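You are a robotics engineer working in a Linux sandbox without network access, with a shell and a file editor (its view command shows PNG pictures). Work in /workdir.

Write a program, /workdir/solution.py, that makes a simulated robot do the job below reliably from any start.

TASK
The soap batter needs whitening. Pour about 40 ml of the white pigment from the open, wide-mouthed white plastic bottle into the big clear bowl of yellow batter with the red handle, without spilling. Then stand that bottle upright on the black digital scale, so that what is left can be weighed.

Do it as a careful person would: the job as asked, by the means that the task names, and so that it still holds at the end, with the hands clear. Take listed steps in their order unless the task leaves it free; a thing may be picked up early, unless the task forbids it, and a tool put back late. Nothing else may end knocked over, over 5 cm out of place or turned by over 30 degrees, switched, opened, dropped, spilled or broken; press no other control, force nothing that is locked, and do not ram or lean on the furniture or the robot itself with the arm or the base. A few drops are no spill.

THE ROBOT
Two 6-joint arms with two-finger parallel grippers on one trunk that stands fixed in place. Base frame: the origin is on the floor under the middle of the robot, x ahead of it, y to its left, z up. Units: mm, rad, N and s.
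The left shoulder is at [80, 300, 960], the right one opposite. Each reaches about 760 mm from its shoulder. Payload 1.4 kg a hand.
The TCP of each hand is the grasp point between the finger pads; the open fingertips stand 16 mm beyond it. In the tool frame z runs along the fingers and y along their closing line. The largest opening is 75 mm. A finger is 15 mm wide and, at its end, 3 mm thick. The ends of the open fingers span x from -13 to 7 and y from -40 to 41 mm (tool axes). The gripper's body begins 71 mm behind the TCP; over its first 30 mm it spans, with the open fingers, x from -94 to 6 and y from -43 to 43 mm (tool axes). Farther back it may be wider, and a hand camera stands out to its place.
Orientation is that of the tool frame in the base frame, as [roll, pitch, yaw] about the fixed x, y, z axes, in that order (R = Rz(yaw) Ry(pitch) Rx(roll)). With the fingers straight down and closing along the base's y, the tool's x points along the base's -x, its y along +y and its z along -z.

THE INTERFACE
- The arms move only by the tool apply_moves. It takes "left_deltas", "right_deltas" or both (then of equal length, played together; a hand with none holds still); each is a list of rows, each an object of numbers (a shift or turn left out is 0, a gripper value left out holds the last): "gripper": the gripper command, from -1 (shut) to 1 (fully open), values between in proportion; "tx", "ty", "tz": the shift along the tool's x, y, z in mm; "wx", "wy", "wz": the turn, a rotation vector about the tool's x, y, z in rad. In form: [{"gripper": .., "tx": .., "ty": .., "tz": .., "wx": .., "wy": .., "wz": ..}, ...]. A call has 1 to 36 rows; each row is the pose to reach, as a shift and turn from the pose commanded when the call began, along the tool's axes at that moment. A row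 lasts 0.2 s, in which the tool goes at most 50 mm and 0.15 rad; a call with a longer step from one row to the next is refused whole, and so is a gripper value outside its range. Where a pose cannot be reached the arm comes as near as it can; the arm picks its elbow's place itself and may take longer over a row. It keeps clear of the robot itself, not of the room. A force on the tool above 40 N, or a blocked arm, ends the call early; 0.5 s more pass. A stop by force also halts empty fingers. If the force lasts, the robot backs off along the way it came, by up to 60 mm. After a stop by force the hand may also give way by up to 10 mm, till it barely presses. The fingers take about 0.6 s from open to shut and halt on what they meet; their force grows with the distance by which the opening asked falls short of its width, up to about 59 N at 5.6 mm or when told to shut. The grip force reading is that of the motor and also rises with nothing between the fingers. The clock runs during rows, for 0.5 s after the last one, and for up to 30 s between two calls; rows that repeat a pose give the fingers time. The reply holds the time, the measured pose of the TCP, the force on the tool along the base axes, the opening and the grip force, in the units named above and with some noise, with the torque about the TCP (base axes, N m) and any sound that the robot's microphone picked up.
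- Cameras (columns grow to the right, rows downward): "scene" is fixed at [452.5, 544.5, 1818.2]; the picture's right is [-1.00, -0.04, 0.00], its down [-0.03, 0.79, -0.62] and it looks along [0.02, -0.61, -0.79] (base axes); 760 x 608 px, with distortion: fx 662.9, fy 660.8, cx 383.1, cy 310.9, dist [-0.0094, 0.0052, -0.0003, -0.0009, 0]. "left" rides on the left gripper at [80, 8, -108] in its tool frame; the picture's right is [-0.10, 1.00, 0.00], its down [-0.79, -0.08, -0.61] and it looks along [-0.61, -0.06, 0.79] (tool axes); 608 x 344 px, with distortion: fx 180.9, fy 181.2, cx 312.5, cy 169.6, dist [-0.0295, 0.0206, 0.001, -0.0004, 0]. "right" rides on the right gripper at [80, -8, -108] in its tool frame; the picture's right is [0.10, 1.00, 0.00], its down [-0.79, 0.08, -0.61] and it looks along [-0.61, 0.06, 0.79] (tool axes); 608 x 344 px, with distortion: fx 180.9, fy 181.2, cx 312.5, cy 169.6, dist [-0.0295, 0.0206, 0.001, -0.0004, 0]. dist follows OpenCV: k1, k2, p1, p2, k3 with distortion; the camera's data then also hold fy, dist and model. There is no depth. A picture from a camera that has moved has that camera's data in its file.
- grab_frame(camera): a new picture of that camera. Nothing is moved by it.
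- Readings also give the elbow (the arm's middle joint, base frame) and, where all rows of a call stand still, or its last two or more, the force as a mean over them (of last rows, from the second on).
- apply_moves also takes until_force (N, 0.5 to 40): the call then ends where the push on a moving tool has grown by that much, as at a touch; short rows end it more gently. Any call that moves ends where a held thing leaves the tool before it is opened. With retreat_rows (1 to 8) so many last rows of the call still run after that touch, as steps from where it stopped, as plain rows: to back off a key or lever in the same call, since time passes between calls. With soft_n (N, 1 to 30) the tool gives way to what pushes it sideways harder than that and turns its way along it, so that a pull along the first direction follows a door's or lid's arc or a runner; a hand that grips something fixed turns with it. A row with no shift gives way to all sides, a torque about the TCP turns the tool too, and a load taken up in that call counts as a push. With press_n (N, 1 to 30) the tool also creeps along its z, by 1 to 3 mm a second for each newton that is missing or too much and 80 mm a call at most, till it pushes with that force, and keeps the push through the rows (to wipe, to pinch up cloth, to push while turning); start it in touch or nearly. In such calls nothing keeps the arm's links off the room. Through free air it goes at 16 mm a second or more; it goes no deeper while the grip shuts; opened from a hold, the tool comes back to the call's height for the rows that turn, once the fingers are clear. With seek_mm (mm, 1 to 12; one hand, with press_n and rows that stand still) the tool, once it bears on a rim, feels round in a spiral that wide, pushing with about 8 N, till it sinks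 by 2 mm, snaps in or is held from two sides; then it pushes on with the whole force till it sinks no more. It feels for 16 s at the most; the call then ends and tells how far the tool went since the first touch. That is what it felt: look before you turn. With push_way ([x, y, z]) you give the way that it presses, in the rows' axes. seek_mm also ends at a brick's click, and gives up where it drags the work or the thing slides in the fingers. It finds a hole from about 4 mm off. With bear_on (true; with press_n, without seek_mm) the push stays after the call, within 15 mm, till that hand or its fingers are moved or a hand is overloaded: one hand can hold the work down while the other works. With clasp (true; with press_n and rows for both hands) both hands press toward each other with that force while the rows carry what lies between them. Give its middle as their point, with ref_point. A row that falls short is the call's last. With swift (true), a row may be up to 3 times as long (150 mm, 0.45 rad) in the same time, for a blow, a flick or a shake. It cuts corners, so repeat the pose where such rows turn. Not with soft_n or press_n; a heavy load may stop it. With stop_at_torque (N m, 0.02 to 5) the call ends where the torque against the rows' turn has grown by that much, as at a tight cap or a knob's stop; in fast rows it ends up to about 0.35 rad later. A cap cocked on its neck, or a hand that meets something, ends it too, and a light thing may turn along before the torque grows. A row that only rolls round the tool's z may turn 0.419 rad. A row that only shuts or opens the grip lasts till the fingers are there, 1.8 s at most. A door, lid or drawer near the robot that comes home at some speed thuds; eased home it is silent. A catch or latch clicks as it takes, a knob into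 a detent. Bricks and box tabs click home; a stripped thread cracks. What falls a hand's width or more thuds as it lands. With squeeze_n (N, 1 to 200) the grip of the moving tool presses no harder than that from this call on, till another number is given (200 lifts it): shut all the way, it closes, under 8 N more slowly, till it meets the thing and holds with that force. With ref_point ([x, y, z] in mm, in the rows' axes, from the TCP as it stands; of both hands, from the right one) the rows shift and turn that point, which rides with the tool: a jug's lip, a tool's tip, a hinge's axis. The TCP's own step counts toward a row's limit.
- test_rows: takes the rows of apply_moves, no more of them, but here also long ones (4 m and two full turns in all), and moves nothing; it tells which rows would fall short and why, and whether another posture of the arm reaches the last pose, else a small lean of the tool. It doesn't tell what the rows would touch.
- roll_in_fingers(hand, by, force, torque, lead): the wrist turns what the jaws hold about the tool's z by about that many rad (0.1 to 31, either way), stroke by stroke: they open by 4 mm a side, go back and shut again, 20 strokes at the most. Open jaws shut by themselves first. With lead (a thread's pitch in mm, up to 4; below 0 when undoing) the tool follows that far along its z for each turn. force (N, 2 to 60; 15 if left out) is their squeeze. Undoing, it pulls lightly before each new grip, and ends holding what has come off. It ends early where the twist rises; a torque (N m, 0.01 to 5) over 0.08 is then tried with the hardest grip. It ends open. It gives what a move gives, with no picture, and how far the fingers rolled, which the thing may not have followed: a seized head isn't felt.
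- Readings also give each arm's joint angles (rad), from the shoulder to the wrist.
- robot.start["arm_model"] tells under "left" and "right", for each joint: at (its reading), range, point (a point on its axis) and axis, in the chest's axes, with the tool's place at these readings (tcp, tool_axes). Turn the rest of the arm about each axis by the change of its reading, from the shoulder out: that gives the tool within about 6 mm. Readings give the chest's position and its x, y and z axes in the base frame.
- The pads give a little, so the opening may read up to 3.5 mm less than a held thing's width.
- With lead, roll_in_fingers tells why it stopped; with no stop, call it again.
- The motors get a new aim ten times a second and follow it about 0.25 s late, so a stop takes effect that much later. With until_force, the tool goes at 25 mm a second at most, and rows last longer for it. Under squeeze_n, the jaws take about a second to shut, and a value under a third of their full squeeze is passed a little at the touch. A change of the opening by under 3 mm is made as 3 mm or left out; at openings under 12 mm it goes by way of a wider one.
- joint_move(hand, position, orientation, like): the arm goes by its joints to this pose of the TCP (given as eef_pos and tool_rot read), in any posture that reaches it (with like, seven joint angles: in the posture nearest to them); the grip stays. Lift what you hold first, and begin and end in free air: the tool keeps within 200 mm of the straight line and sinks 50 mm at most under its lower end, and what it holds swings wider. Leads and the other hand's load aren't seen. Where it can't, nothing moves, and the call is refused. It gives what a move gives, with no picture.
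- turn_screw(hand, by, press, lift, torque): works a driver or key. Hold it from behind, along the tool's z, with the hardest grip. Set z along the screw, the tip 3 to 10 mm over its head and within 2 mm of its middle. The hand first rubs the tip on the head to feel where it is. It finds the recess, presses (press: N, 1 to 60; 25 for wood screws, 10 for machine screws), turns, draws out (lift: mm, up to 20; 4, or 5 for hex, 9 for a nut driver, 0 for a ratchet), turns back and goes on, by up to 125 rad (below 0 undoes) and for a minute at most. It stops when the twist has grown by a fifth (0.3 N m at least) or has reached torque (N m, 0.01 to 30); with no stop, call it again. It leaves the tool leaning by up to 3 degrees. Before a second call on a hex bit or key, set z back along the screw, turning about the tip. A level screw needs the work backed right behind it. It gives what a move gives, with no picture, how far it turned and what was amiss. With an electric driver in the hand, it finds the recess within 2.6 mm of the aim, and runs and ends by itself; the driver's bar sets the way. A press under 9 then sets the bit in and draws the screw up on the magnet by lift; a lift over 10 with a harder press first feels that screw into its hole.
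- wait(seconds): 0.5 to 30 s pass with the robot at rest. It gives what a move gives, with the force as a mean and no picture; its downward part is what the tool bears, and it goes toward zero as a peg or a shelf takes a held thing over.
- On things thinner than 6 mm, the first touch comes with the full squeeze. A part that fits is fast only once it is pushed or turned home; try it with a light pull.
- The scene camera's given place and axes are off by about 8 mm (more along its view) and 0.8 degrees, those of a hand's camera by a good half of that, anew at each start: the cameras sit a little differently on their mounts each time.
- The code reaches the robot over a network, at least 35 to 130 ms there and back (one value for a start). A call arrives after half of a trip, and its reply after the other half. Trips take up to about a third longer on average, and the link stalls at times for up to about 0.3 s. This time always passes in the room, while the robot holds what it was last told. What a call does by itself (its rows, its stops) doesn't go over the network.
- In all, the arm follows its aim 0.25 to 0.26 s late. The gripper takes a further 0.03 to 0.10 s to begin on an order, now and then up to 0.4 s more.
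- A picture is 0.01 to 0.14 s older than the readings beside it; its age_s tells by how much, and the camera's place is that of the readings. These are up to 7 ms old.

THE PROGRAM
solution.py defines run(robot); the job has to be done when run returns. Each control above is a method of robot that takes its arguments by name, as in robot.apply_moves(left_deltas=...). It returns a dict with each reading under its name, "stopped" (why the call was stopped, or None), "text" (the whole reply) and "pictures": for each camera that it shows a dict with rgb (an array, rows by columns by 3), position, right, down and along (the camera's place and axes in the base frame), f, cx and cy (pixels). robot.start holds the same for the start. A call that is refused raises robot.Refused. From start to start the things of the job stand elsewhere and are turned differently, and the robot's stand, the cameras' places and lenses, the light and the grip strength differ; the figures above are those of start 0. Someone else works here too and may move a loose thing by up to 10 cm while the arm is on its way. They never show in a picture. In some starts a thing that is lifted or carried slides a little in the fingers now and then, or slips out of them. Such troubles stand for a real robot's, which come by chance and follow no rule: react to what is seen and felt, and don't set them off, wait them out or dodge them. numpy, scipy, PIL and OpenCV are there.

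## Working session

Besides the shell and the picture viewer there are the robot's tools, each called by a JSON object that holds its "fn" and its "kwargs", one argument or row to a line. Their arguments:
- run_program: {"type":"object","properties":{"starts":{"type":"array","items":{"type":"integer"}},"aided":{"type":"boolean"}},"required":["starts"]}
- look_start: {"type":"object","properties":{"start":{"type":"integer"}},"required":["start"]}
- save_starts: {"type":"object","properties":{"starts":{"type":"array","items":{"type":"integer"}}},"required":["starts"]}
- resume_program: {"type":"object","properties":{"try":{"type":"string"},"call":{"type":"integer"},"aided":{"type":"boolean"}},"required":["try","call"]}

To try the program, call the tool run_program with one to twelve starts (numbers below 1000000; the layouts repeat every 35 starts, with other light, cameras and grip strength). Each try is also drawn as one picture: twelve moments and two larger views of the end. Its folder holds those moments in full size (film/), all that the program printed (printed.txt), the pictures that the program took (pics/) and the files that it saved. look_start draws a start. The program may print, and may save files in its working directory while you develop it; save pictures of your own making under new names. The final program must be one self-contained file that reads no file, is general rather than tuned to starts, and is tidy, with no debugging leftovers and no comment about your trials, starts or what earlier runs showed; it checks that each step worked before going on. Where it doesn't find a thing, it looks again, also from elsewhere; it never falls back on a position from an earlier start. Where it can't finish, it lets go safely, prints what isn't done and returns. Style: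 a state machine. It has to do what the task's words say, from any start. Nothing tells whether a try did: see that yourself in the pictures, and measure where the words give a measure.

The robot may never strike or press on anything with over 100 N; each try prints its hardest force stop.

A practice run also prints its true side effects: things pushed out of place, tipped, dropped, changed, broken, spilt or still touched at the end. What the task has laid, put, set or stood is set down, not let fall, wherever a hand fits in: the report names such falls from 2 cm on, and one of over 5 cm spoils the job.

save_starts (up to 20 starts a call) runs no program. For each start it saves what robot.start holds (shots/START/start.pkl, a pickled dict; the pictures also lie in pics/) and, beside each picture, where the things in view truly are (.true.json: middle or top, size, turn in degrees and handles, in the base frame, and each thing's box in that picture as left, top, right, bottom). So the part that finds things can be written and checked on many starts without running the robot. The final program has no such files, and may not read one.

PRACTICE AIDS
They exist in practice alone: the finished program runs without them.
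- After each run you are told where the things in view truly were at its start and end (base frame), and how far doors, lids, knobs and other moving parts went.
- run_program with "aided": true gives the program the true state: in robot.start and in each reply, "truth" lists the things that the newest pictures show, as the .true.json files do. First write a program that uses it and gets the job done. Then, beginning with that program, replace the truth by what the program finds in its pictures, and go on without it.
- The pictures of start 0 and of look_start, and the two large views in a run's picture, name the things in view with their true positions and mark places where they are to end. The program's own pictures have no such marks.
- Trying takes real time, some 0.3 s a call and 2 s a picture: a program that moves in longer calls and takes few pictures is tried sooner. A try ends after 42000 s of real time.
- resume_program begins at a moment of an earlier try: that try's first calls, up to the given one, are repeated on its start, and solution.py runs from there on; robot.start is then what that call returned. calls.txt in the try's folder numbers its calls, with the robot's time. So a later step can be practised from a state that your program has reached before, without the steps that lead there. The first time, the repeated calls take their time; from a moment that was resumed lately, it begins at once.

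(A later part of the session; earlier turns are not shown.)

View /workdir/pics/m.png

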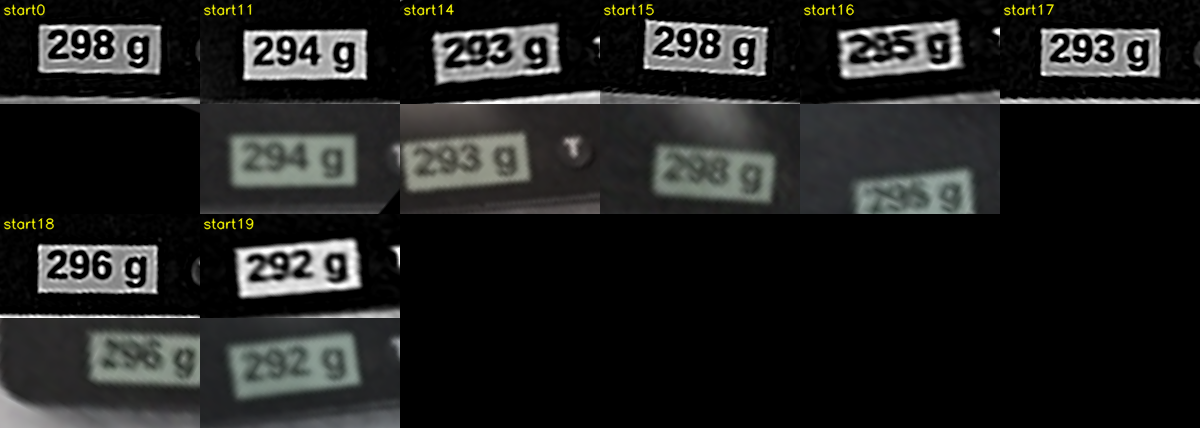

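```bash
cd /workdir && cat src/a_head.py src/b_arm.py src/c_view.py src/d_find.py
```

```text
"""Pour about 40 ml of pigment into the batter bowl, then stand the bottle on the scale.

Lengths are in mm, angles in rad and volumes in ml. A pose is a 4 x 4 matrix.
"""
import itertools
from dataclasses import dataclass, replace

import cv2
import numpy as np
from scipy.ndimage import map_coordinates
from scipy.optimize import brentq, least_squares
from scipy.spatial.transform import Rotation

DOSE = 40.0
HANDS = ("right", "left")
UP = np.array([0.0, 0.0, 1.0])
DEG = np.pi / 180

TABLE = 900.0
SCALE_TOP = TABLE + 18
SCALE_HALF = np.array([110.0, 85.0])
PAN_AHEAD = 18.0
BOWL_TOP = TABLE + 130
BOWL_RADIUS = 118.0
BATTER_TOP = TABLE + 78
BATTER_RADIUS = 106.0
BOTTLE_HEIGHT = 150.0
BODY_RADIUS = 34.4
NECK_RADIUS = 26.8
NECK_HEIGHT = 143.0


class Trouble(Exception):
    """A step did not work out; the text says why."""


# --------------------------------------------------------------------------- geometry

def unit(v):
    return v / np.maximum(np.linalg.norm(v, axis=-1, keepdims=True), 1e-9)


def wrap(angle):
    return (angle + np.pi) % (2 * np.pi) - np.pi


def ramp(values, low, high):
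    return np.clip((values - low) / (high - low), 0, 1)


def heading(angle):
    return np.stack([np.cos(angle), np.sin(angle), np.zeros_like(angle)], -1)


def bearing(v):
    return np.arctan2(v[..., 1], v[..., 0])


def turn(vector):
    vector = np.asarray(vector, float)
    return Rotation.from_rotvec(vector.reshape(-1, 3)).as_matrix().reshape(vector.shape + (3,))


def turn_vector(matrix):
    return Rotation.from_matrix(matrix).as_rotvec()


def turn_onto(a, b):
    """The smallest turn that takes direction a to direction b."""
    axis = np.cross(a, b)
    return turn(unit(axis) * np.arctan2(np.linalg.norm(axis), a @ b))


def pose(place=(0, 0, 0), axes=np.eye(3)):
    place, axes = np.asarray(place, float), np.asarray(axes, float)
    result = np.zeros(np.broadcast_shapes(place.shape[:-1], axes.shape[:-2]) + (4, 4))
    result[..., :3, :3], result[..., :3, 3], result[..., 3, 3] = axes, place, 1
    return result


def inverse(frame):
    return np.linalg.inv(frame)


def carry(frame, points):
    """Points given in a frame (or in each of a stack of frames), in the outer coordinates."""
    return points @ np.swapaxes(frame[..., :3, :3], -1, -2) + frame[..., None, :3, 3]


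def ring(radius, height, count):
    return radius * heading(np.arange(count) * 2 * np.pi / count) + height * UP


# --------------------------------------------------------------------------- arm geometry

class Kinematics:
    """A yaw joint, three parallel pitch joints and a wrist whose last two axes meet."""

    def __init__(self, model, chest):
        moving = [i for i, (low, high) in enumerate(model["range"]) if high > low]
        at, points, axes, self.limits = (
            np.array(model[key], float)[moving] for key in ("at", "point", "axis", "range"))
        self.limits[[0, 4, 5]] -= self.limits[[0, 4, 5]].mean(1, keepdims=True)
        points += chest
        self.base = np.r_[points[0, :2], points[1, 2]]
        self.shoulder = np.linalg.norm(points[1] - self.base)
        wrist = points[5] + axes[5] * ((points[4] - points[5]) @ axes[5])
        links = np.diff([*points[1:4], wrist], axis=0)
        self.lengths = np.linalg.norm(links, axis=1)
        self.bends = wrap(np.arctan2(links @ np.cross(axes[1], UP), links[:, 2]) - np.cumsum(at[1:4]))
        self.tool = np.array(model["tool_axes"]) @ (np.array(model["tcp"]) + chest - wrist)

    def joints(self, q):
        """The places of the shoulder, the elbow, the forearm's end and the wrist."""
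        angles = np.cumsum(q[..., 1:4], -1) + self.bends
        out = heading(q[..., :1])
        links = self.lengths[:, None] * (np.sin(angles)[..., None] * out + np.cos(angles)[..., None] * UP)
        return self.base + np.cumsum(np.concatenate([self.shoulder * out, links], -2), -2)

    def forward(self, q):
        x, y, z = np.eye(3)
        axes = (turn(q[..., :1] * z) @ turn(q[..., 1:4].sum(-1, keepdims=True) * y)
                @ turn(q[..., 4:5] * x) @ turn(q[..., 5:] * z))
        return pose(self.joints(q)[..., 3, :] + axes @ self.tool, axes)

    def solve(self, target, margin=0.12):
        """The joint angles that come nearest to a pose, and by about how much (mm) they miss it."""
        axes = target[..., :3, :3]
        wrist = target[..., :3, 3] - axes @ self.tool - self.base
        yaw = bearing(wrist)
        m = turn(-yaw[..., None] * UP) @ axes
        slope = wrap(np.arctan2(m[..., 0, 2], m[..., 2, 2]) - 2) + 2
        upper, lower, last = self.lengths
        out = np.hypot(wrist[..., 0], wrist[..., 1]) - self.shoulder - last * np.sin(slope + self.bends[2])
        rise = wrist[..., 2] - last * np.cos(slope + self.bends[2])
        stretched = upper ** 2 + lower ** 2 + 2 * upper * lower * np.cos(2 * margin)
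        short = np.maximum(out - np.sqrt(np.maximum(stretched - rise ** 2, 0)), 0)
        out = out - short
        elbow = np.arccos(np.clip((out ** 2 + rise ** 2 - upper ** 2 - lower ** 2) / (2 * upper * lower), -1, 1))
        first = np.arctan2(out, rise) - np.arctan2(lower * np.sin(elbow), upper + lower * np.cos(elbow))
        q2, q23 = first - self.bends[0], first + elbow - self.bends[1]
        q = np.stack([yaw, q2, q23 - q2, slope - q23, -np.arcsin(np.clip(m[..., 1, 2], -1, 1)),
                      np.arctan2(m[..., 1, 0], m[..., 1, 1])], -1)
        allowed = np.clip(q, self.limits[:, 0] + margin, self.limits[:, 1] - margin)
        return allowed, short + 200 * np.abs(q - allowed).sum(-1)

    def strain(self, q):
        """A cost that grows toward full stretch and toward the joints' limits."""
        room = np.minimum(q - self.limits[:, 0], self.limits[:, 1] - q).min(-1)
        return ramp(-q[..., 2], -1.1, -0.5) ** 2 + ramp(-room, -0.45, -0.1) ** 2


def level_hand(yaw, pitch):
    """The tool's axes with the fingers pointing this way and dipped by pitch, camera below."""
    return turn(np.asarray(yaw)[..., None] * UP) @ turn([0, np.pi / 2 + pitch, 0])


def mirrored(rows):
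    rows = np.array(rows, float)
    return np.vstack([rows, rows * ([1, -1, 1, 1][:rows.shape[1]])])


# Balls (x, y, z, radius) that cover the hand in the tool frame, and the bottle in its own.
FINGER_BALLS = mirrored([[0, 39, 12, 5], [-1, 41, -10, 7], [-20, 41, -10, 6], [-2, 52, -45, 11], [-42, 45, -30, 9],
                         [-35, 52, -47, 11], [-60, 50, -44, 11], [-86, 52, -50, 11]])
BODY_BALLS = mirrored([[-4, 34, -70, 12], [-84, 34, -70, 12], [-44, 30, -75, 15], [-44, 0, -105, 34],
                       [-44, 0, -150, 36]])
CAMERA_BALLS = mirrored([[15, 8, -108, 7], [45, 8, -108, 7], [84, 8, -112, 15]])
HAND_BALLS = np.vstack([FINGER_BALLS, BODY_BALLS, CAMERA_BALLS])
BOTTLE_BALLS = np.vstack([np.c_[ring(radius - 5, height, 8), np.full(8, 5.0)]
                          for radius, height in ((33, 5), (34, 45), (34, 85), (35, 123), (26, 146))])


def hand_balls(arm, q, held=None):
    """The middles and radii of balls that cover the forearm, the hand and the bottle in it."""
    balls = HAND_BALLS if held is None else np.vstack(
        [HAND_BALLS, np.c_[carry(held, BOTTLE_BALLS[:, :3]), BOTTLE_BALLS[:, 3]]])
    joints = arm.joints(q)
    forearm = np.stack([(joints[..., 1, :] + joints[..., 2, :]) / 2, joints[..., 2, :], joints[..., 3, :]], -2)
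    return np.concatenate([carry(arm.forward(q), balls[:, :3]), forearm], -2), np.r_[balls[:, 3], 35, 42, 38]


# --------------------------------------------------------------------------- pictures

class View:
    """A picture with its camera's pose, and a mask of what the robot itself hides."""

    def __init__(self, picture, frame=None):
        self.rgb = picture["rgb"].astype(np.float32)
        self.focal = np.array([picture["f"], picture.get("fy", picture["f"])])
        self.middle = np.array([picture["cx"], picture["cy"]])
        self.distortion = picture.get("dist", [0] * 5)
        self.frame = camera_pose(picture) if frame is None else frame
        self.clear = np.ones(self.rgb.shape[:2], np.float32)
        self.grey = np.log(cv2.GaussianBlur(self.rgb.mean(2), (0, 0), 0.5) + 10)

    @property
    def eye(self):
        return self.frame[:3, 3]

    def project(self, points):
        local = (points - self.eye) @ inverse(self.frame[:3, :3]).T
        depth = np.maximum(local[..., 2], 1.0)
        x, y = np.clip(local[..., 0] / depth, -4, 4), np.clip(local[..., 1] / depth, -4, 4)
        k1, k2, p1, p2, _ = self.distortion
        r2 = x * x + y * y
        gain = 1 + k1 * r2 + k2 * r2 * r2
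        bent = [x * gain + 2 * p1 * x * y + p2 * (r2 + 2 * x * x),
                y * gain + 2 * p2 * x * y + p1 * (r2 + 2 * y * y)]
        return np.stack(bent, -1) * self.focal + self.middle

    def hide(self, points, margin=3):
        """Mask out the convex hull of these points."""
        points = points[(points - self.eye) @ self.frame[:3, 2] > 5]
        if len(points) > 2:
            hull = cv2.convexHull(np.round(self.project(points)).astype(np.int32))
            cv2.fillConvexPoly(self.clear, hull, 0)
            cv2.polylines(self.clear, [hull], True, 0, 2 * margin + 1)

    def colours(self):
        """The picture scaled so that the table and the walls are a neutral 1."""
        smooth = cv2.GaussianBlur(self.rgb, (0, 0), 1.0)
        pixels = smooth[self.clear > 0][::7]
        light = pixels.mean(1)
        return smooth / np.median(pixels[light >= np.median(light)], axis=0)

    def orientation(self, blur):
        """The way in which the picture brightens, plain and as a doubled angle, at lengths up to 1; and the mask."""
        gy, gx = np.gradient(cv2.GaussianBlur(self.grey, (0, 0), 0.75))
        energy = gx * gx + gy * gy
        length = np.sqrt(energy + 4 * np.median(energy[self.clear > 0]) + 1e-6)
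        x, y = gx / length * self.clear, gy / length * self.clear
        return cv2.GaussianBlur(np.stack([x, y, x * x - y * y, 2 * x * y, self.clear], -1), (0, 0), blur)


def camera_pose(picture):
    axes = np.array([picture[key] for key in ("right", "down", "along")], float).T
    return pose(picture["position"], Rotation.from_matrix(axes).as_matrix())


def sample(image, pixels):
    """The image's values at these pixels; zero outside of it."""
    flat = pixels.reshape(-1, 2).astype(np.float32)
    grid = np.resize(flat, (-(-len(flat) // 1024), 1024, 2))
    values = cv2.remap(image.astype(np.float32, copy=False), grid, None, cv2.INTER_LINEAR)
    return values.reshape(-1, *image.shape[2:])[:len(flat)].reshape(pixels.shape[:-1] + image.shape[2:])


def edge_agreement(view, field, points, tangents, sign=0):
    """For each model point, how well an edge in the picture runs along its tangent.

    With a sign, the edge should also brighten (+1) or darken (-1) to the tangent's right.
    A hidden point counts for more than one that shows no edge.
    """
    pixels = view.project(points)
    y, x = np.moveaxis(unit(view.project(points + tangents) - pixels) * [1, -1], -1, 0)
    values, share = sample(field, pixels), np.abs(sign) / 2
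    return (share * sign * (values[..., 0] * x + values[..., 1] * y)
            + (1 - share) * (values[..., 2] * (x * x - y * y) + values[..., 3] * 2 * x * y)
            + 0.15 * (1 - values[..., 4]))


def edge_targets(view, points, tangents, reach, sign):
    """The middle of the contrast within reach pixels across each model point: its place, normal and weight.

    The sign is that of edge_agreement.
    """
    pixels = view.project(points)
    along = unit(view.project(points + tangents) - pixels)
    normal = np.c_[-along[:, 1], along[:, 0]]
    shifts = np.arange(-reach - 0.5, reach + 0.51, 0.25)[:, None]
    x, y = np.moveaxis(pixels + shifts[..., None] * normal + np.arange(-2, 3)[:, None, None, None] * along, -1, 0)
    profile = map_coordinates(view.grey, [y, x], order=3, mode="nearest", prefilter=False).mean(0)
    slope, shifts = 100 * (profile[4:] - profile[:-4]), shifts[2:-2]
    slope = np.where(sign == 0, np.abs(slope), np.maximum(slope * sign, 0))
    mass = (slope * np.cos(shifts / reach * np.pi / 2)) ** 2
    targets = pixels + ((mass * shifts).sum(0) / (mass.sum(0) + 1e-6))[:, None] * normal
    return targets, normal, ramp(np.log1p(slope.max(0)), 0.4, 1.6) * (sample(view.clear, targets) > 0.99)


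def snap_to_edges(view, model, start, spread, reach, sign=0, prior=0):
    """The parameters with which model(parameters) = (points, tangents) lies on the picture's edges."""
    found = np.array(start, float)
    for _ in range(8):
        targets, normal, weight = edge_targets(view, *model(found), reach, sign)

        def misfit(parameters):
            across = ((view.project(model(parameters)[0]) - targets) * normal).sum(1)
            return np.r_[weight * across / (0.1 * reach), (parameters - prior) / spread / 2]

        found = least_squares(misfit, found, x_scale=spread, loss="soft_l1", max_nfev=4).x
    return found


# --------------------------------------------------------------------------- bowl and scale

CELL = 4.0
FARTHEST_MOVE = 130.0
PLAUSIBLE = 0.85
STENCIL = np.stack(np.meshgrid(*[np.arange(-42, 43) * CELL] * 2, indexing="ij"), -1)
WORK_AREA = np.array([[340, -600], [900, 600]])


@dataclass
class Sighting:
    """Where a thing was seen. A score of 1 or more is a sure find."""
    place: np.ndarray
    yaw: float
    score: float

    def distance(self, place):
        return np.linalg.norm((place - self.place)[..., :2], axis=-1)


def search_area(last, height):
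    """A level grid of places around a last sighting, or over the whole work area, with a margin.

    Also gives what each place adds to a score: the last place holds against all but clearly better ones.
    """
    low, high = last.place[:2] + [[-FARTHEST_MOVE], [FARTHEST_MOVE]] if last else WORK_AREA
    cells = [np.arange(a // CELL - 42, b // CELL + 43) * CELL for a, b in zip(low, high)]
    places = np.stack(np.meshgrid(*cells, height, indexing="ij"), -1)[:, :, 0]
    if last:
        distance = last.distance(places)
        return places, np.select([distance < 9, distance < FARTHEST_MOVE], [0.3, 0], -np.inf)
    return places, np.where(((places[..., :2] > low) & (places[..., :2] < high)).all(-1), 0, -np.inf)


def from_above(view, image, places):
    """An image of values from 0 to 1 laid onto these places; one half where they are hidden."""
    return 0.5 + sample((image - 0.5) * view.clear, view.project(places))


def coverage(plan, shape):
    """For each place on the plan, its mean over the shape laid there."""
    return cv2.filter2D(plan, -1, shape.astype(np.float32) / shape.sum(), borderType=cv2.BORDER_CONSTANT)


def best_placement(rate, places, favour):
    """The place and yaw where rate(x, y) of the turned stencil is highest."""
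    best = Sighting(np.zeros(3), 0.0, -np.inf)
    for yaw in np.arange(0, 360, 5) * DEG:
        scores = rate(*np.moveaxis(STENCIL @ turn(yaw * UP)[:2, :2], -1, 0)) + favour
        cell = np.unravel_index(scores.argmax(), scores.shape)
        if scores[cell] > best.score:
            best = Sighting(places[cell], yaw, float(scores[cell]))
    return best


def bowl_colours(view):
    """How yellow and how red each pixel is, from 0 to 1."""
    r, g, b = np.moveaxis(view.colours() + 0.05, -1, 0)
    return (ramp((np.minimum(r, g) - b - 0.7 * np.abs(r - g)) / r, 0.03, 0.22),
            ramp((r - g - np.abs(g - b)) / r, 0.04, 0.2))


def find_bowl(view, last=None):
    """The middle of the rim and the way to the spout: a yellow disc with a red band beside it."""
    places, favour = search_area(last, BOWL_TOP)
    yellow, red = bowl_colours(view)
    batter, handle = from_above(view, yellow, places - (BOWL_TOP - BATTER_TOP) * UP), from_above(view, red, places)
    radius = np.linalg.norm(STENCIL, axis=-1)
    disc = coverage(batter, radius < BATTER_RADIUS) - coverage(batter, abs(radius - BATTER_RADIUS - 14) < 12)

    def rate(x, y):
        band = (x < 0) & (radius > BOWL_RADIUS - 2) & (radius < 153) & (abs(y) < 77)
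        around = (x < 0) & (radius > BOWL_RADIUS - 2) & (radius < 167) & (abs(y) < 93) & ~band
        return disc + coverage(handle, band) - coverage(handle, around)

    return best_placement(rate, places, favour)


def find_scale(view, last=None):
    """The middle of the scale and the way from its display: a dark slab with a green window."""
    places, favour = search_area(last, SCALE_TOP)
    r, g, b = np.moveaxis(view.colours() + 0.05, -1, 0)
    dark = from_above(view, ramp(-g, -0.65, -0.4), places)
    green = from_above(view, ramp((g - np.maximum(r, b)) / g, 0.01, 0.06) * ramp(g, 0.4, 0.6), places)

    def rate(x, y):
        inset = np.minimum(SCALE_HALF[0] - abs(x), SCALE_HALF[1] - abs(y))
        window = (abs(x + 86) < 12) & (abs(y) < 30)
        slab = coverage(dark, (inset > 0) & ~window) + coverage(dark, (inset > 0) & (inset < 12))
        surround = coverage(dark, (inset < -6) & (inset > -30))
        return slab - 2 * surround + 2 * coverage(green, window) - 1

    return best_placement(rate, places, favour)
```

```bash
cd /workdir && cat src/e_bottle.py src/e_level.py
```

```text
# --------------------------------------------------------------------------- fingers and bottle

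def shifted(parameters):
    """A pose from a shift and a turn vector, side by side."""
    return pose(parameters[..., :3], turn(parameters[..., 3:]))


def finger_edges(name):
    """Points on the open fingers' outline in the tool frame, their tangents and the way out."""
    side = 1 if name == "left" else -1
    edges = [([6.8, side * 8, -64.4], [6.8, side * 20, -64.4], UP, 6)]
    for s in (1, -1):
        outer = [[6, s * 40.4, 13], [6, s * 44.9, -12], [6, s * 57.3, -42]]
        inner = [[-10.9, s * 37.5, 10], [-23.1, s * 37.5, -6], [-31.7, s * 37.5, -20]]
        edges += [(*outer[:2], [0, s, 0], 8), (*outer[1:], [0, s, 0], 8), (*inner[:2], [0, -s, 0], 6),
                  (*inner[1:], [0, -s, 0], 5), ([6, s * 38.3, 14.5], [6, s * 39.3, 14.5], UP, 2)]
    rows = [(np.add(a, np.subtract(b, a) * (k + 0.5) / count), unit(np.subtract(b, a)), out)
            for a, b, out, count in edges for k in range(count)]
    return np.moveaxis(np.array(rows, float), 1, 0)


def camera_mount(picture, tool, name):
    """The hand camera's true pose in the tool frame, from where its picture shows the open fingers."""
    view = View(picture, inverse(tool) @ camera_pose(picture))
    points, tangents, outward = finger_edges(name)
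    pixels = view.project(points)
    along = view.project(points + tangents) - pixels
    normal = unit(np.c_[-along[:, 1], along[:, 0]])
    sign = np.sign(((view.project(points + outward) - pixels) * normal).sum(1))
    shifts = np.array(list(itertools.product(np.arange(-15, 15.1, 1.5), repeat=3)))
    tried, out = view.project(points + shifts[:, None]), 2 * sign[:, None] * normal
    contrast = np.clip(sample(view.grey, tried + out) - sample(view.grey, tried - out), -0.6, 0.6).mean(1)
    about = pose(view.eye)

    def moved(parameters):
        return about @ shifted(parameters) @ inverse(about)

    found = snap_to_edges(view, lambda p: (carry(moved(p), points), tangents),
                          np.r_[shifts[contrast.argmax()], 0, 0, 0], np.repeat([5, 0.01], 3), 3, sign)
    return inverse(moved(found)) @ view.frame, contrast.max()


# The bottle's outline (radius, height, slope) and its round edges (radius, height, half arc, sign).
BOTTLE_OUTLINE = np.array([(BODY_RADIUS, height, 0) for height in np.linspace(10, 112, 16)]
                          + [(34.2, 124, 0), (33.3, 128, 0.4), (30.8, 131.5, 0.7)]
                          + [(NECK_RADIUS, height, 0) for height in (139, 143, 147)])
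BOTTLE_HOOPS = np.array([(32.9, 2.0, 65, -1), (32.7, 119.2, 65, 0), (31.5, 130.8, 65, 0),
                         (NECK_RADIUS, 150.0, 70, 0)])
HOOP_SPREAD = np.linspace(-1, 1, 12)
BOTTLE_SIGNS = np.r_[np.zeros(2 * len(BOTTLE_OUTLINE)), np.repeat(BOTTLE_HOOPS[:, 3], len(HOOP_SPREAD))]
PART_ENDS = np.cumsum([len(BOTTLE_OUTLINE), len(BOTTLE_OUTLINE), len(HOOP_SPREAD)])


def bottle_edges(frame, eye):
    """Points and tangents of the edges that a bottle in this pose (or each of these) shows."""
    eye = carry(inverse(frame), eye[None])
    radius, height, slope = np.tile(BOTTLE_OUTLINE, (2, 1)).T
    grazing = (radius - (eye[..., 2] - height) * np.tan(slope)) / np.hypot(eye[..., 0], eye[..., 1])
    out = heading(bearing(eye) + np.repeat([1, -1], len(BOTTLE_OUTLINE)) * np.arccos(np.clip(grazing, -1, 1)))
    outline = radius[:, None] * out + height[:, None] * UP
    along = unit(np.cross(out + np.tan(slope)[:, None] * UP, eye - outline))
    around = bearing(eye) + np.outer(BOTTLE_HOOPS[:, 2], HOOP_SPREAD).ravel() * DEG
    radius, height = np.repeat(BOTTLE_HOOPS[:, :2], len(HOOP_SPREAD), 0).T[..., None]
    points = np.concatenate([outline, radius * heading(around) + height * UP], -2)
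    tangents = np.concatenate([along, heading(around + np.pi / 2)], -2)
    return carry(frame, points), tangents @ frame[..., :3, :3].swapaxes(-1, -2)


def fit_bottle(view, guess, spread, reluctance=0.0):
    """The bottle's pose near a guess, and how well the picture bears it out (0 to 1).

    The spread is how far the guess may be off: away from the camera, sideways, upward, in
    lean to the side and in lean away. As one ring of the bottle looks much like the next,
    a shift along its axis has to fit better by the reluctance.
    """
    facing = bearing(carry(inverse(guess), view.eye[None]))[0]
    middle = pose(75 * UP, turn((facing + np.pi) * UP))

    def placed(p):
        return guess @ middle @ shifted(np.concatenate([p, 0 * p[..., :1]], -1)) @ inverse(middle)

    def agreement(p, blur):
        edges = bottle_edges(placed(p), view.eye)
        return edge_agreement(view, view.orientation(blur), *edges, BOTTLE_SIGNS).mean(-1)

    def doubt(p):
        return 0.008 * ((p / spread) ** 2).sum(1) + reluctance * ramp(np.abs(p[:, 2]), 2.5, 6)

    rng, spread = np.random.default_rng(0), np.array(spread, float)
    pixel = np.linalg.norm((guess @ middle)[:3, 3] - view.eye) / view.focal[0]
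    step = np.minimum(pixel * np.array([3.5, 1, 1, 0.017, 0.035]), spread / 3)
    cloud = rng.normal(size=(10000, 5)) * spread
    for blur in (3.0, 2.2, 1.6, 1.2, 0.8, 0.5):
        best = cloud[np.argsort(doubt(cloud) - agreement(cloud, blur))[:int(60 * blur)]]
        cloud = np.vstack([best, np.repeat(best, 8, 0) + rng.normal(size=(8 * len(best), 5)) * step * 0.7 * blur])
    found = snap_to_edges(view, lambda p: bottle_edges(placed(p), view.eye), best[0], spread,
                          np.clip(3 / pixel, 2, 4), BOTTLE_SIGNS)
    return placed(found), float(agreement(found, 0.5))


def find_bottle(view, places, blanks=()):
    """Which of these places holds the bottle: both its sides, foot and top, around a white lower half.

    The blanks are places where a close look has not found it; each counts against that place.
    """
    colours = view.colours() + 0.05
    white = ramp(-np.ptp(colours, axis=2) / colours.mean(2), -0.2, -0.08) * ramp(colours.mean(2), 0.35, 0.55)
    white = np.where(view.clear > 0, white, 0.6)
    inside = np.vstack([ring(18, height, 5) for height in (25, 45, 65)])

    def agreement(spots, blur):
        edges = edge_agreement(view, view.orientation(blur), *bottle_edges(pose(spots), view.eye), BOTTLE_SIGNS)
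        return edges * sample(white, view.project(spots[:, None] + inside)).mean(-1, keepdims=True)

    scores, candidates = agreement(places, 1.5).mean(-1), []
    around = np.array(list(itertools.product(range(-6, 7), range(-6, 7), [0])))
    for _ in range(6):
        spots = places[scores.argmax()] + around
        scores[np.linalg.norm(places - spots.mean(0), axis=1) < 40] = -1
        edges = np.vstack([agreement(spots + nearer * (view.eye - spots), 0.6) for nearer in (-0.025, 0, 0.025)])
        best = edges.mean(-1).argmax()
        weakest = min(part.mean() for part in np.split(edges[best], PART_ENDS))
        candidate = Sighting(spots[best % len(spots)], 0.0, float(edges[best].mean() + weakest) / 0.74)
        candidate.score -= 0.12 * sum(candidate.distance(blank) < 30 for blank in blanks)
        candidates.append(candidate)
    return max(candidates, key=lambda sighting: sighting.score)


def hide_hand(view, tool, name, fingers=True):
    """Mask out a hand's body and its open fingers in its own camera's picture."""
    side = 1 if name == "left" else -1
    boxes = [((-90, 7), (-43, 43), (-100, -71)), ((-20, 7), (-2 * side, 45 * side), (-75, -63))]
    parts = [np.array(list(itertools.product(*box)), float) for box in boxes]
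    for s in (1, -1) if fingers else ():
        parts.append([1, s, 1] * np.array([[6, 37.5, 16], [-7, 37.5, 16], [6, 41, 16], [6, 37.5, -56], [6, 63, -56],
                                           [-32, 37.5, -20], [-95, 37.5, -56], [6, 58, -42]]))
    for part in parts:
        view.hide(carry(tool, part), margin=2)


# --------------------------------------------------------------------------- pigment

DRAIN_TIME = 5.5
RUN_ON = 1.3
MOST_PORTIONS = 12
WALL = 1.0
SLICES = np.arange(2.25, BOTTLE_HEIGHT, 0.5)
BORE = np.interp(SLICES, [0, 5, 115, 119, 124, 128, 131.5, 135],
                 [31, BODY_RADIUS, BODY_RADIUS, 32.5, 34.2, 33.3, 30.8, NECK_RADIUS]) - WALL
SHORE = np.r_[np.linspace(-58, 58, 28), np.linspace(108, 252, 28)] * DEG


def volume_below(tilt, level):
    """What the bottle holds at this tilt, filled up to level above the middle of its foot."""
    chord = np.clip((level - np.cos(tilt) * SLICES) / (np.sin(tilt) * BORE + 1e-6), -1, 1)
    return (BORE ** 2 * (np.arccos(-chord) + chord * np.sqrt(1 - chord ** 2))).sum() * 0.5 / 1000


def capacity(tilt):
    """The most that the bottle holds at this tilt."""
    return volume_below(tilt, np.cos(tilt) * BOTTLE_HEIGHT - np.sin(tilt) * BORE[-1])


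def brim_tilt(volume):
    """The tilt at which this much reaches the lip."""
    return brentq(lambda tilt: capacity(tilt) - np.clip(volume, 20, 450), 0.05, np.pi / 2 + 0.3)


def gauge(view, bottle):
    """The volume in the bottle, from where the pigment's level surface meets the wall.

    Also gives the bottle's true tilt and how well the picture bears the surface out (0 to 1).
    """
    eye = carry(inverse(bottle), view.eye[None])[0]
    out, around = heading(bearing(eye) + SHORE), heading(bearing(eye) + SHORE + np.pi / 2)
    near, bore = np.abs(SHORE) < np.pi / 2, BODY_RADIUS - WALL

    def normal(p):
        return unit(np.concatenate([p[..., 1:], np.ones_like(p[..., :1])], -1)) @ bottle[:3, :3]

    def shore(p):
        up = normal(p)
        heights = p[..., :1] - bore * (up @ out.T) / up[..., 2:]
        tangents = around - ((up @ around.T) / up[..., 2:])[..., None] * UP
        return carry(bottle, bore * out + heights[..., None] * UP), unit(tangents) @ bottle[:3, :3].T, heights

    def seen(p):
        heights = shore(p)[2]
        from_above = ((eye - p[..., :1] * UP) * normal(p)).sum(-1, keepdims=True) > 0
        return (heights > 6) & (heights < 114) & (near | from_above)

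    def agreement(p, blur):
        visible = seen(p)
        edges = edge_agreement(view, view.orientation(blur), *shore(p)[:2]) * visible
        return edges.sum(-1) / np.sqrt(np.maximum(visible.sum(-1), near.sum()) * near.sum())

    leans = np.arange(-0.1, 0.101, 0.02)
    cloud = np.array(list(itertools.product(np.arange(25, 115, 1.0), leans, leans)))
    steps = np.array(list(itertools.product((-1, 0, 1), repeat=3))) * [0.5, 0.008, 0.008]
    for blur in (1.5, 1.0, 0.6):
        best = cloud[np.argsort(6 * (cloud[:, 1:] ** 2).sum(1) - agreement(cloud, blur))[:20]]
        cloud = (best[:, None] + blur * steps).reshape(-1, 3)
    visible = seen(best[0])
    found = snap_to_edges(view, lambda p: [part[visible] for part in shore(p)[:2]], best[0],
                          np.array([20, 0.04, 0.04]), 2.5, prior=best[0] * [1, 0, 0])
    tilt = np.arccos(normal(found)[2])
    return volume_below(tilt, found[0] * np.cos(tilt)), tilt, float(agreement(found, 0.5))


def agreeing(readings):
    """Those readings (volume, tilt error) whose volumes lie together."""
    groups = [[other for other in readings if abs(other[0] - volume) < 5] for volume, _ in readings]
    return max(groups, key=len, default=[])


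class Dose:
    """What has been poured, and a model of the flow that each gauging corrects.

    The head, which is what stands above the lip, drains at a rate in proportion to itself.
    """

    def __init__(self):
        self.level = self.expected = None
        self.poured, self.tilt_error, self.extra_head = 0.0, 0.0, 9.0
        self.portions = 0
        self.grip_changed = False

    @property
    def done(self):
        return self.poured > DOSE - 3 or self.portions >= MOST_PORTIONS

    def begin_portion(self):
        """Well short of what is missing, till little is left to pour."""
        missing = DOSE - self.poured
        self.expected = missing if missing < 17 else 0.68 * missing
        self.portions += 1
        return self.expected

    def tilt_for(self, head):
        return brim_tilt(self.level + self.extra_head - head) - self.tilt_error

    def head_at(self, tilt):
        return max(self.level + self.extra_head - capacity(tilt + self.tilt_error), 1.0)

    @staticmethod
    def pause_for(portion, head):
        """How long to stay tilted, besides the time that tilting to and fro lets it run."""
        return -DRAIN_TIME * np.log(1 - min(portion / head, 0.75)) - RUN_ON

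    def expect(self, head, pause):
        self.expected = head * (1 - np.exp(-(pause + RUN_ON) / DRAIN_TIME))

    def note(self, level, tilt_error):
        """Take in a gauging: what has gone since the last one, and how far the model was off.

        A bottle that has slid in the fingers can mislead the gauge by a wide step; then the model counts.
        """
        if self.expected is not None:
            surprise = self.level - level - self.expected
            if (abs(surprise) if self.grip_changed else surprise) > 22:
                surprise = 0.0
            self.poured += self.expected + surprise
            if not self.grip_changed and abs(tilt_error - self.tilt_error) < 1.5 * DEG:
                self.extra_head += np.clip(surprise, -15, 15)
        self.level, self.tilt_error, self.expected, self.grip_changed = level, tilt_error, None, False
```

```bash
cd /workdir && cat src/f_plan.py
```

```text
# --------------------------------------------------------------------------- planning

# Grips as (pitch, height). From the low ones the hand's camera sees the bottle's foot, which the gauge goes by.
GRIPS = ((22 * DEG, 75.0), (27 * DEG, 75.0), (18 * DEG, 78.0), (15 * DEG, 81.0), (15 * DEG, 98.0), (21 * DEG, 98.0))
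GRIP_DEPTH = 1.0
LIKELY_SLIDE = np.array([4 * DEG, 3.0])
STEEPEST_GRIP, HIGHEST_GRIP = 40 * DEG, 110.0
STANDOFF = 110.0
POUR_TILTS = np.array([30, 65, 84]) * DEG
REGRASP_COST = 4.0


def bottle_in_tool(pitch, height):
    """The bottle's pose in the tool frame; its origin is its foot, its x the way the hand points."""
    return inverse(pose([GRIP_DEPTH, 0, height], level_hand(0.0, pitch)))


def overslid(held):
    """Whether the bottle has slid too far in the fingers to pour from it."""
    grip = inverse(held)
    return -grip[2, 2] > np.sin(STEEPEST_GRIP) or grip[2, 3] > HIGHEST_GRIP


def beside(sighting, points):
    """The points' x and y in a thing's own axes."""
    return np.moveaxis((points - sighting.place)[..., :2] @ turn(sighting.yaw * UP)[:2, :2], -1, 0)


def outside(*gaps):
    """The distance to a box or a drum from the gaps along its axes; below zero inside."""
    return np.linalg.norm(np.maximum(gaps, 0), axis=0) + np.minimum(np.max(gaps, axis=0), 0)


@dataclass
class Layout:
    """Where the things stand; for a bottle in the hand, where it last stood."""
    bowl: Sighting = None
    scale: Sighting = None
    bottle: Sighting = None

    def fainter_than(self, score):
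        return [name for name, sighting in vars(self).items() if sighting.score < score]

    def to_bowl(self, points):
        x, y = beside(self.bowl, points)
        side = np.abs(np.arctan2(y, x)) / DEG
        height = points[..., 2] - TABLE
        wall = np.interp(height, [0, 35, 75, 130], [60, 100, 110, BOWL_RADIUS])
        spout_or_handle = np.interp(side, [10, 20, 122, 148], [16, 0, 0, 36]) * ramp(height, 80, 112)
        return outside(np.hypot(x, y) - wall - spout_or_handle, points[..., 2] - BOWL_TOP)

    def to_scale(self, points):
        x, y = beside(self.scale, points)
        return outside(abs(x) - SCALE_HALF[0], abs(y) - SCALE_HALF[1], points[..., 2] - SCALE_TOP - 3)

    def room(self, arm, q, held=None):
        """The least gap between the arm (with what it holds) and the things, in each posture.

        Heights are known better than places, so that a gap to what lies below counts for more.
        """
        middles, radii = hand_balls(arm, q, held)
        below = 1.7 * (np.minimum(self.to_scale(middles), middles[..., 2] - TABLE) - radii - 3)
        if held is not None:
            below[..., len(HAND_BALLS):len(HAND_BALLS) + len(BOTTLE_BALLS)] = np.inf
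        return np.minimum(self.to_bowl(middles) - radii, below).min(-1)

    def pan(self):
        return self.scale.place + PAN_AHEAD * heading(self.scale.yaw)

    def stands(self):
        """The places where the bottle might stand, on the table or on the scale."""
        places, favour = search_area(self.bottle, TABLE)
        places = places[np.isfinite(favour) & (self.to_bowl(places + 100 * UP) > 15)]
        if self.scale:
            places[self.to_scale(places + 15 * UP) < 0, 2] = SCALE_TOP
        return places

    def spare_spots(self):
        """Where the bottle last stood, and spots on the table between the bowl and the scale."""
        corners = np.array(list(itertools.product((-1, 1), (-1, 1), [0]))) * [*SCALE_HALF, 0]
        known = np.vstack([carry(pose(self.scale.place, turn(self.scale.yaw * UP)), corners),
                           self.bowl.place + ring(BOWL_RADIUS - 25, 0, 12)])
        hull = cv2.convexHull(known[:, :2].astype(np.float32))
        spots = np.vstack([self.bottle.place] + [spot for spot in search_area(None, TABLE)[0][::4, ::4].reshape(-1, 3)
                                                 if cv2.pointPolygonTest(hull, spot[:2].tolist(), False) > 0])
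        gaps = np.minimum(self.to_scale(spots), self.to_bowl(spots + 120 * UP)) - BODY_RADIUS
        return spots[np.r_[gaps[0] > 8, gaps[1:] > 22]]

    def seen_in(self, view, holding, blanks=()):
        """The layout that a picture shows, with each thing sought near its last place, if it has one."""
        seen = replace(self, bowl=find_bowl(view, self.bowl))
        view.clear[cv2.erode(sum(bowl_colours(view)), np.ones((5, 5))) > 0.5] = 0
        if not holding:
            seen.bottle = find_bottle(view, seen.stands(), blanks)
            view.hide(carry(pose(seen.bottle.place), BOTTLE_BALLS[:, :3]), margin=4)
        return replace(seen, scale=find_scale(view, self.scale))

    def completed_by(self, other):
        """With what is missing taken from another camera's layout, lined up by a thing that both show."""
        missing, unseen = self.fainter_than(PLAUSIBLE), other.fainter_than(PLAUSIBLE)
        shifts = [(getattr(self, name).place - getattr(other, name).place) * [1, 1, 0]
                  for name in ("scale", "bottle", "bowl") if name not in missing + unseen]
        shift = next((shift for shift in shifts if np.linalg.norm(shift) < 100), 0)
        return replace(self, **{name: replace(sighting, place=sighting.place + shift)
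                                for name, sighting in vars(other).items() if name in missing and name not in unseen})


def backed_off(tool, distance):
    return tool @ pose(-np.asarray(distance, float)[..., None] * UP)


def lifted(tool, height):
    return pose(np.asarray(height, float)[..., None] * UP) @ tool


def stand_costs(arm, layout, places, held):
    """For each place, the best yaw at which to take or set down the bottle there, and its cost."""
    swing = np.arange(-70, 71, 5) * DEG
    yaws = bearing(places - arm.base)[:, None] + swing
    tools = (pose(places[:, None], turn(yaws[..., None] * UP)) @ inverse(held))[:, :, None]
    q, miss = arm.solve(backed_off(tools, [-6, 30, 60, STANDOFF]))
    empty = np.concatenate([q, arm.solve(lifted(backed_off(tools, STANDOFF), [40, 80]))[0]], -2)
    loaded = arm.solve(lifted(tools, [10, 45, 80, 120, 160]))[0]
    room = np.minimum(layout.room(arm, empty).min(-1), layout.room(arm, loaded, held).min(-1))
    costs = 6 * ramp(-room, -32, 0) ** 2 + arm.strain(q).max(-1) + 0.4 * swing ** 2
    costs[(miss.max(-1) > 0.1) | (room < 0)] = np.inf
    return yaws[np.arange(len(places)), costs.argmin(1)], costs.min(1)


@dataclass
class Stand:
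    """Where to set the bottle down, and the way the hand points there."""
    place: np.ndarray
    yaw: float
    cost: float

    def foot(self):
        return pose(self.place, turn(self.yaw * UP))


def cheapest(places, yaws, costs):
    return Stand(places[costs.argmin()], yaws[costs.argmin()], costs.min())


def plan_on_scale(arm, layout, held):
    """As near the middle of the pan as the arm reaches with ease."""
    shifts = np.array([0.0, 8, 16, 24, 32, 42])
    places = layout.pan() + shifts[:, None] * unit((arm.base - layout.pan()) * [1, 1, 0])
    yaws, costs = stand_costs(arm, layout, places, held)
    return cheapest(places, yaws, costs + (shifts / 16) ** 2)


@dataclass
class Pour:
    """Where the lip stays, the way the bottle leans, and which side of it goes down."""
    lip: np.ndarray
    way: float
    side: float
    cost: float = 0.0

    def spout(self):
        return NECK_RADIUS * heading(self.side) + BOTTLE_HEIGHT * UP

    def bottle(self, tilt, held):
        """The bottle's pose at this tilt, as low as it may be with all parts clear of the rim."""
        way, side, tilt = np.broadcast_arrays(self.way, self.side, tilt)
        axes = turn(tilt[..., None] * heading(way + np.pi / 2)) @ turn((way - side)[..., None] * UP)
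        frame = pose(self.lip - (axes @ self.spout()[..., None])[..., 0], axes)
        balls = np.vstack([BOTTLE_BALLS, np.c_[carry(inverse(held), HAND_BALLS[:, :3]), HAND_BALLS[:, 3]]])
        frame[..., 2, 3] += BOWL_TOP + 22 - (carry(frame, balls[:, :3])[..., 2] - balls[:, 3]).min(-1)
        return frame

    def trial(self, arm, held):
        """The arm's strain, by how much it falls short, and how far the stream passes from the fingers."""
        bottles = self.bottle(POUR_TILTS, held)
        tools = bottles @ inverse(held)
        q, miss = arm.solve(tools)
        stream = carry(bottles, self.spout()[..., None, :]) - np.arange(0, 80, 8)[:, None] * UP
        fingers = carry(tools, FINGER_BALLS[:, :3])
        gaps = np.linalg.norm(stream[..., None, :] - fingers[..., None, :, :], axis=-1) - FINGER_BALLS[:, 3]
        return arm.strain(q).max(-1), miss.max(-1), gaps[..., 1:, :, :].min((-3, -2, -1))

    def still_suits(self, arm, held):
        _, miss, gap = self.trial(arm, held)
        return miss < 20 and gap > 8 and not overslid(held)


def plan_pour(arm, layout, held):
    """The pour that is in easy reach, lands mid-bowl and keeps the stream off the fingers."""
    offsets = np.vstack([np.zeros((1, 3)), ring(22, 0, 8), ring(44, 0, 12), ring(60, 0, 16)])
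    sides = np.array([-65, -58, -50, -42, 42, 50, 58, 65]) * DEG
    swings = np.arange(-45, 46, 15) * DEG
    index, side, swing = (a.ravel() for a in np.meshgrid(np.arange(len(offsets)), sides, swings))
    way = bearing(layout.bowl.place - arm.base) + swing + side
    lips = layout.bowl.place + offsets[index] - 12 * heading(way)
    strain, miss, gap = Pour(lips[:, None], way[:, None], side[:, None]).trial(arm, held)
    costs = (strain + miss / 8 + (np.linalg.norm(offsets[index], axis=1) / 44) ** 2 + 0.4 * swing ** 2
             + 2 * ramp(-gap, -28, -12) ** 2 + 0.6 * (abs(side) - 65 * DEG) ** 2)
    costs[(miss > 12) | (gap < 12) | overslid(held)] = np.inf
    best = costs.argmin()
    return Pour(lips[best], way[best], side[best], costs[best])


def plan_next(arm, layout, held, dosed):
    return (plan_on_scale if dosed else plan_pour)(arm, layout, held)


def plan_aside(giver, takers, layout, held, dosed):
    """Where to set the bottle down so that one of the takers, if any, can grasp it anew and go on."""
    places = layout.spare_spots()
    yaws, costs = stand_costs(giver.arm, layout, places, held)
    onward = [taker.handicap + stand_costs(taker.arm, layout, places, bottle_in_tool(*grip))[1]
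              + plan_next(taker.arm, layout, bottle_in_tool(*grip + LIKELY_SLIDE), dosed).cost
              for taker in takers for grip in GRIPS[::2]]
    return cheapest(places, yaws, costs + REGRASP_COST + np.min(onward or [0], 0))


def plan_pick(hands, layout, dosed):
    """The hand, grip and yaw with which the rest of the job goes best, or None."""
    choices, rests, options = list(itertools.product(hands, GRIPS)), [], []
    for hand, grip in choices:
        slid = bottle_in_tool(*grip + LIKELY_SLIDE)
        to_scale = plan_on_scale(hand.arm, layout, slid).cost
        rests.append(to_scale if dosed else plan_pour(hand.arm, layout, slid).cost + min(to_scale, REGRASP_COST))
    for (hand, grip), rest in zip(choices, np.minimum(rests, min(*rests, 10) + REGRASP_COST + 1)):
        yaws, costs = stand_costs(hand.arm, layout, layout.bottle.place[None], bottle_in_tool(*grip))
        oddness = 25 * (grip[0] - GRIPS[0][0]) ** 2 + 2.5 * ramp(grip[1], 78, 98)
        options.append((costs[0] + hand.handicap + rest + oddness, hand, bottle_in_tool(*grip), yaws[0]))
    cost, *pick = min(options, key=lambda option: option[0])
    return pick if np.isfinite(cost) else None
```

```bash
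cd /workdir && cat src/g_hand.py
```

```text
# --------------------------------------------------------------------------- moving

STIFFNESS = np.array([80, 80, 80, 10, 10, 10.0])
BOTTLE_WEIGHT = 3.1
SQUASH = 0.955
BODY_GRIP, NECK_GRIP = 2 * BODY_RADIUS - 10, 2 * NECK_RADIUS - 12
MOST_ROWS = 36
CRUISE_LOADED = BOWL_TOP + 35
CRUISE_EMPTY = SCALE_TOP + BOTTLE_HEIGHT + 35


class Rig:
    """The robot and its latest readings."""

    def __init__(self, robot):
        self.robot = robot
        self.readings = dict(robot.start)

    def call(self, control, **arguments):
        reply = getattr(self.robot, control)(**arguments)
        self.readings.update(reply)
        return reply

    def picture(self, camera):
        return self.call("grab_frame", camera=camera)["pictures"][camera]


class Hand:
    """One arm. It is steered by joint angles, with the sag under its load allowed for.

    Its readings are corrected by an offset and a skew, so that they agree with the scene camera.
    """

    def __init__(self, rig, name):
        self.rig, self.name = rig, name
        self.arm = Kinematics(rig.readings["arm_model"][name], np.array(rig.readings["chest position"]))
        self.outward = np.sign(self.arm.base[1])
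        self.offset, self.skew = np.zeros(3), np.eye(3)
        self.goal = self.aim = self.joints()
        self.trim = np.zeros(6)
        self.mount, self.mount_contrast = None, -np.inf
        self.held = None
        self.load = self.handicap = 0.0

    @property
    def opening(self):
        return self.rig.readings[self.name + "_opening"]

    def reading(self):
        axes = Rotation.from_euler("xyz", self.rig.readings[self.name + "_tool_rot"]).as_matrix()
        return pose(self.offset + self.rig.readings[self.name + "_eef_pos"], axes)

    def joints(self):
        return self.arm.solve(self.reading(), margin=0)[0]

    def straightened(self, frame):
        """A pose as the motors read it, turned to how the hand truly lies."""
        return pose(frame[..., :3, 3], self.skew @ frame[..., :3, :3])

    def tool(self):
        return self.straightened(self.reading())

    def wanted(self):
        return self.straightened(self.arm.forward(self.goal))

    def bottle(self):
        return self.tool() @ self.held

    def tilt(self):
        return np.arccos(min(self.bottle()[2, 2], 1))

    def calibrate(self, seen, place):
        """Correct the readings by a bottle that stands upright at place and was seen in this pose."""
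        skew, middle = turn_onto(seen[:3, 2], UP), BOTTLE_HEIGHT / 2 * UP
        tcp = self.reading()[:3, 3]
        shift = place + middle - tcp - skew @ (carry(seen, middle[None])[0] - tcp)
        self.skew, self.offset, self.arm.base = skew @ self.skew, self.offset + shift, self.arm.base + shift

    def view(self, fingers_free=False):
        """A new picture from the hand's camera, with the hand masked out.

        While nothing is near the open fingers, they show how the camera sits on its mount.
        """
        picture = self.rig.picture(self.name)
        if fingers_free:
            mount, contrast = camera_mount(picture, pose(-self.offset) @ self.reading(), self.name)
            if contrast > 0.9 * self.mount_contrast:
                self.mount, self.mount_contrast = mount, contrast
        view = View(picture, self.tool() @ self.mount)
        hide_hand(view, self.tool(), self.name, self.held is None)
        return view

    def close_up(self, spread):
        """A new picture of the bottle in the hand, and the bottle's pose in it or None.

        The picture is stretched back to the width that the grip takes from the bottle.
        """
        view = self.view()
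        view.frame = self.tool() @ np.diag([1, 1 / SQUASH, 1, 1]) @ self.mount
        seen, score = fit_bottle(view, self.bottle(), spread, reluctance=0.045)
        return view, seen if score > 0.27 else None

    def follow_slide(self, seen, least_shift=0.0, least_turn=0.0):
        """Take the bottle to lie in the fingers as seen, if that differs enough; tells whether it did."""
        change = inverse(self.bottle()) @ seen
        slid = abs(change[2, 3]) >= least_shift or np.linalg.norm(change[:2, 2]) >= least_turn
        if slid:
            self.held = self.held @ change
        return slid

    def feel(self):
        """Find the bottle in the fingers, however far it has slid."""
        seen = self.close_up([8, 1.5, 22, 0.015, 0.1])[1]
        if seen is not None:
            self.follow_slide(seen)

    def hide(self, view):
        """Mask the arm out of the scene camera's picture."""
        corners = np.array(list(itertools.product((-1, 1), repeat=3)))
        joints = self.arm.joints(self.joints())
        for link in zip(joints, joints[1:]):
            view.hide((np.array(link)[:, None] + 33 * corners).reshape(-1, 3))
        middles, radii = hand_balls(self.arm, self.joints(), self.held)
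        cubes = middles[:, None] + 0.8 * radii[:, None, None] * corners
        for part in np.split(cubes[:-3], [len(HAND_BALLS) - len(CAMERA_BALLS), len(HAND_BALLS)]):
            view.hide(part.reshape(-1, 3))

    def solve(self, target):
        return self.arm.solve(pose(target[..., :3, 3], self.skew.T @ target[..., :3, :3]))[0]

    def sag(self, q):
        """How far the load turns each joint in each of these postures."""
        if self.held is None:
            return 0
        weight = carry(self.held, np.array([[0, 0, 45.0]]))
        nudged = carry(self.arm.forward(q[:, None] + 1e-4 * np.eye(6)), weight)[..., 0, 2]
        levers = (nudged - carry(self.arm.forward(q), weight)[..., 2]) / 1e-4
        return levers / 1000 * self.load / STIFFNESS

    def play(self, goals, **gripper):
        """Run one call's rows, and check that the hand got there with what it holds."""
        aims = goals + self.sag(goals) + self.trim
        steps = inverse(self.arm.forward(self.aim)) @ self.arm.forward(aims)
        values = np.c_[steps[:, :3, 3], turn_vector(steps[:, :3, :3])].tolist()
        rows = [dict(zip(("tx", "ty", "tz", "wx", "wy", "wz"), row), **gripper) for row in values]
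        opening = self.opening
        reply = self.rig.call("apply_moves", **{self.name + "_deltas": rows})
        self.goal, self.aim = goals[-1], aims[-1]
        lag = np.linalg.norm((self.tool() - self.wanted())[:3, 3])
        if reply["stopped"] or lag > (17 if self.held is None else 45):
            self.goal = self.aim = self.joints()
            self.trim = np.zeros(6)
            raise Trouble(f"the {self.name} hand was stopped: {reply['stopped'] or 'something held it back'}")
        if self.held is not None and self.opening < min(opening - 3, BODY_GRIP):
            raise Trouble("the bottle has slipped in the fingers")

    def follow(self, path, speed=150.0, spin=0.5):
        """Ease along a path of joint angles at no more than speed (mm/s) and spin (rad/s)."""
        path = np.vstack([self.goal, path])
        frames = self.arm.forward(path)
        steps = inverse(frames[:-1]) @ frames[1:]
        times = np.max([np.linalg.norm(steps[:, :3, 3], axis=1) / speed,
                        np.linalg.norm(turn_vector(steps[:, :3, :3]), axis=1) / spin,
                        np.abs(np.diff(path, axis=0)).max(1) / (2 * spin)], 0)
        clock = np.r_[0, np.cumsum(times + 1e-9)]
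        calls = int(clock[-1] / 0.2 // (MOST_ROWS - 6)) + 1
        share = clock[-1] / calls
        count = int(share / 0.2) + 1
        ease = np.hanning(min(count, 5) + 2)[1:-1]
        for call in range(calls):
            moments = share * (call + np.arange(1, count + 1) / count)
            rows = np.stack([np.interp(moments, clock, column) for column in path.T], 1)
            moves = np.diff(np.vstack([self.goal, rows]), axis=0)
            eased = np.stack([np.convolve(column, ease / ease.sum()) for column in moves.T], 1)
            self.play(self.goal + np.cumsum(eased, 0))

    def line(self, start, end, count=12):
        shares = np.linspace(0, 1, count + 1)[1:, None]
        turns = turn(shares * turn_vector(end[:3, :3] @ start[:3, :3].T))
        return self.solve(pose(start[:3, 3] + shares * (end - start)[:3, 3], turns @ start[:3, :3]))

    def slide(self, target, speed=100.0, spin=0.3):
        self.follow(self.line(self.wanted(), target), speed, spin)

    def raised(self, q):
        """The poses of these postures, lifted until the hand and its load are above everything near."""
        middles, radii = hand_balls(self.arm, q, self.held)
        floor = CRUISE_EMPTY if self.held is None else CRUISE_LOADED
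        return lifted(self.straightened(self.arm.forward(q)), np.maximum(floor - (middles[..., 2] - radii).min(-1), 0))

    def travel(self, target):
        """Up, across and down to the target."""
        if np.abs(self.solve(target) - self.goal).max() < 0.01:
            return
        up, above = self.line(self.wanted(), self.raised(self.goal)), self.raised(self.solve(target))
        across = self.solve(self.raised(np.linspace(up[-1], self.solve(above), 16)[1:]))
        self.follow(np.vstack([up, across, self.line(above, target)]), 170 if self.held is None else 120)

    def hover(self, yaw):
        """Draw the empty hand in, high and looking down, with the arm swung outward by yaw."""
        place = self.arm.base * [1, 1, 0] + 230 * heading(self.outward * yaw) + (CRUISE_EMPTY + 20) * UP
        self.travel(pose(place, level_hand(self.outward * yaw, 85 * DEG)))

    def park(self):
        """Swing aside, out of the other arm's way and the scene camera's sight; a bottle stays upright."""
        if self.held is None:
            self.hover(70 * DEG)
        else:
            yaw = self.outward * 15 * DEG
            place = self.arm.base * [1, 1, 0] + 450 * heading(yaw) + CRUISE_LOADED * UP
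            self.travel(pose(place, turn(yaw * UP)) @ inverse(self.held))

    def settle(self, tolerance):
        """Make up for what the soft joints leave the hand short of its goal."""
        for _ in range(2):
            gap = inverse(self.reading()) @ self.arm.forward(self.goal)
            if max(np.linalg.norm(gap[:3, 3]), 200 * np.linalg.norm(turn_vector(gap[:3, :3]))) < tolerance:
                return
            self.trim = np.clip(self.trim + 0.8 * (self.goal - self.joints()), -0.06, 0.06)
            self.play(np.tile(self.goal, (2, 1)))

    def bear(self, load, goal):
        """Take up this load, or hand it over, without a jerk."""
        rows = np.tile(goal, (5, 1))
        self.load, self.trim = load, np.zeros(6)
        self.play(rows + (self.aim - rows - self.sag(rows)) * np.linspace(0.8, 0, 5)[:, None])

    def shut(self):
        self.play(np.tile(self.goal, (5, 1)), gripper=-1)

    def let_go(self):
        self.held, self.load, self.trim = None, 0.0, np.zeros(6)
        self.play(np.tile(self.goal, (5, 1)), gripper=1)
```

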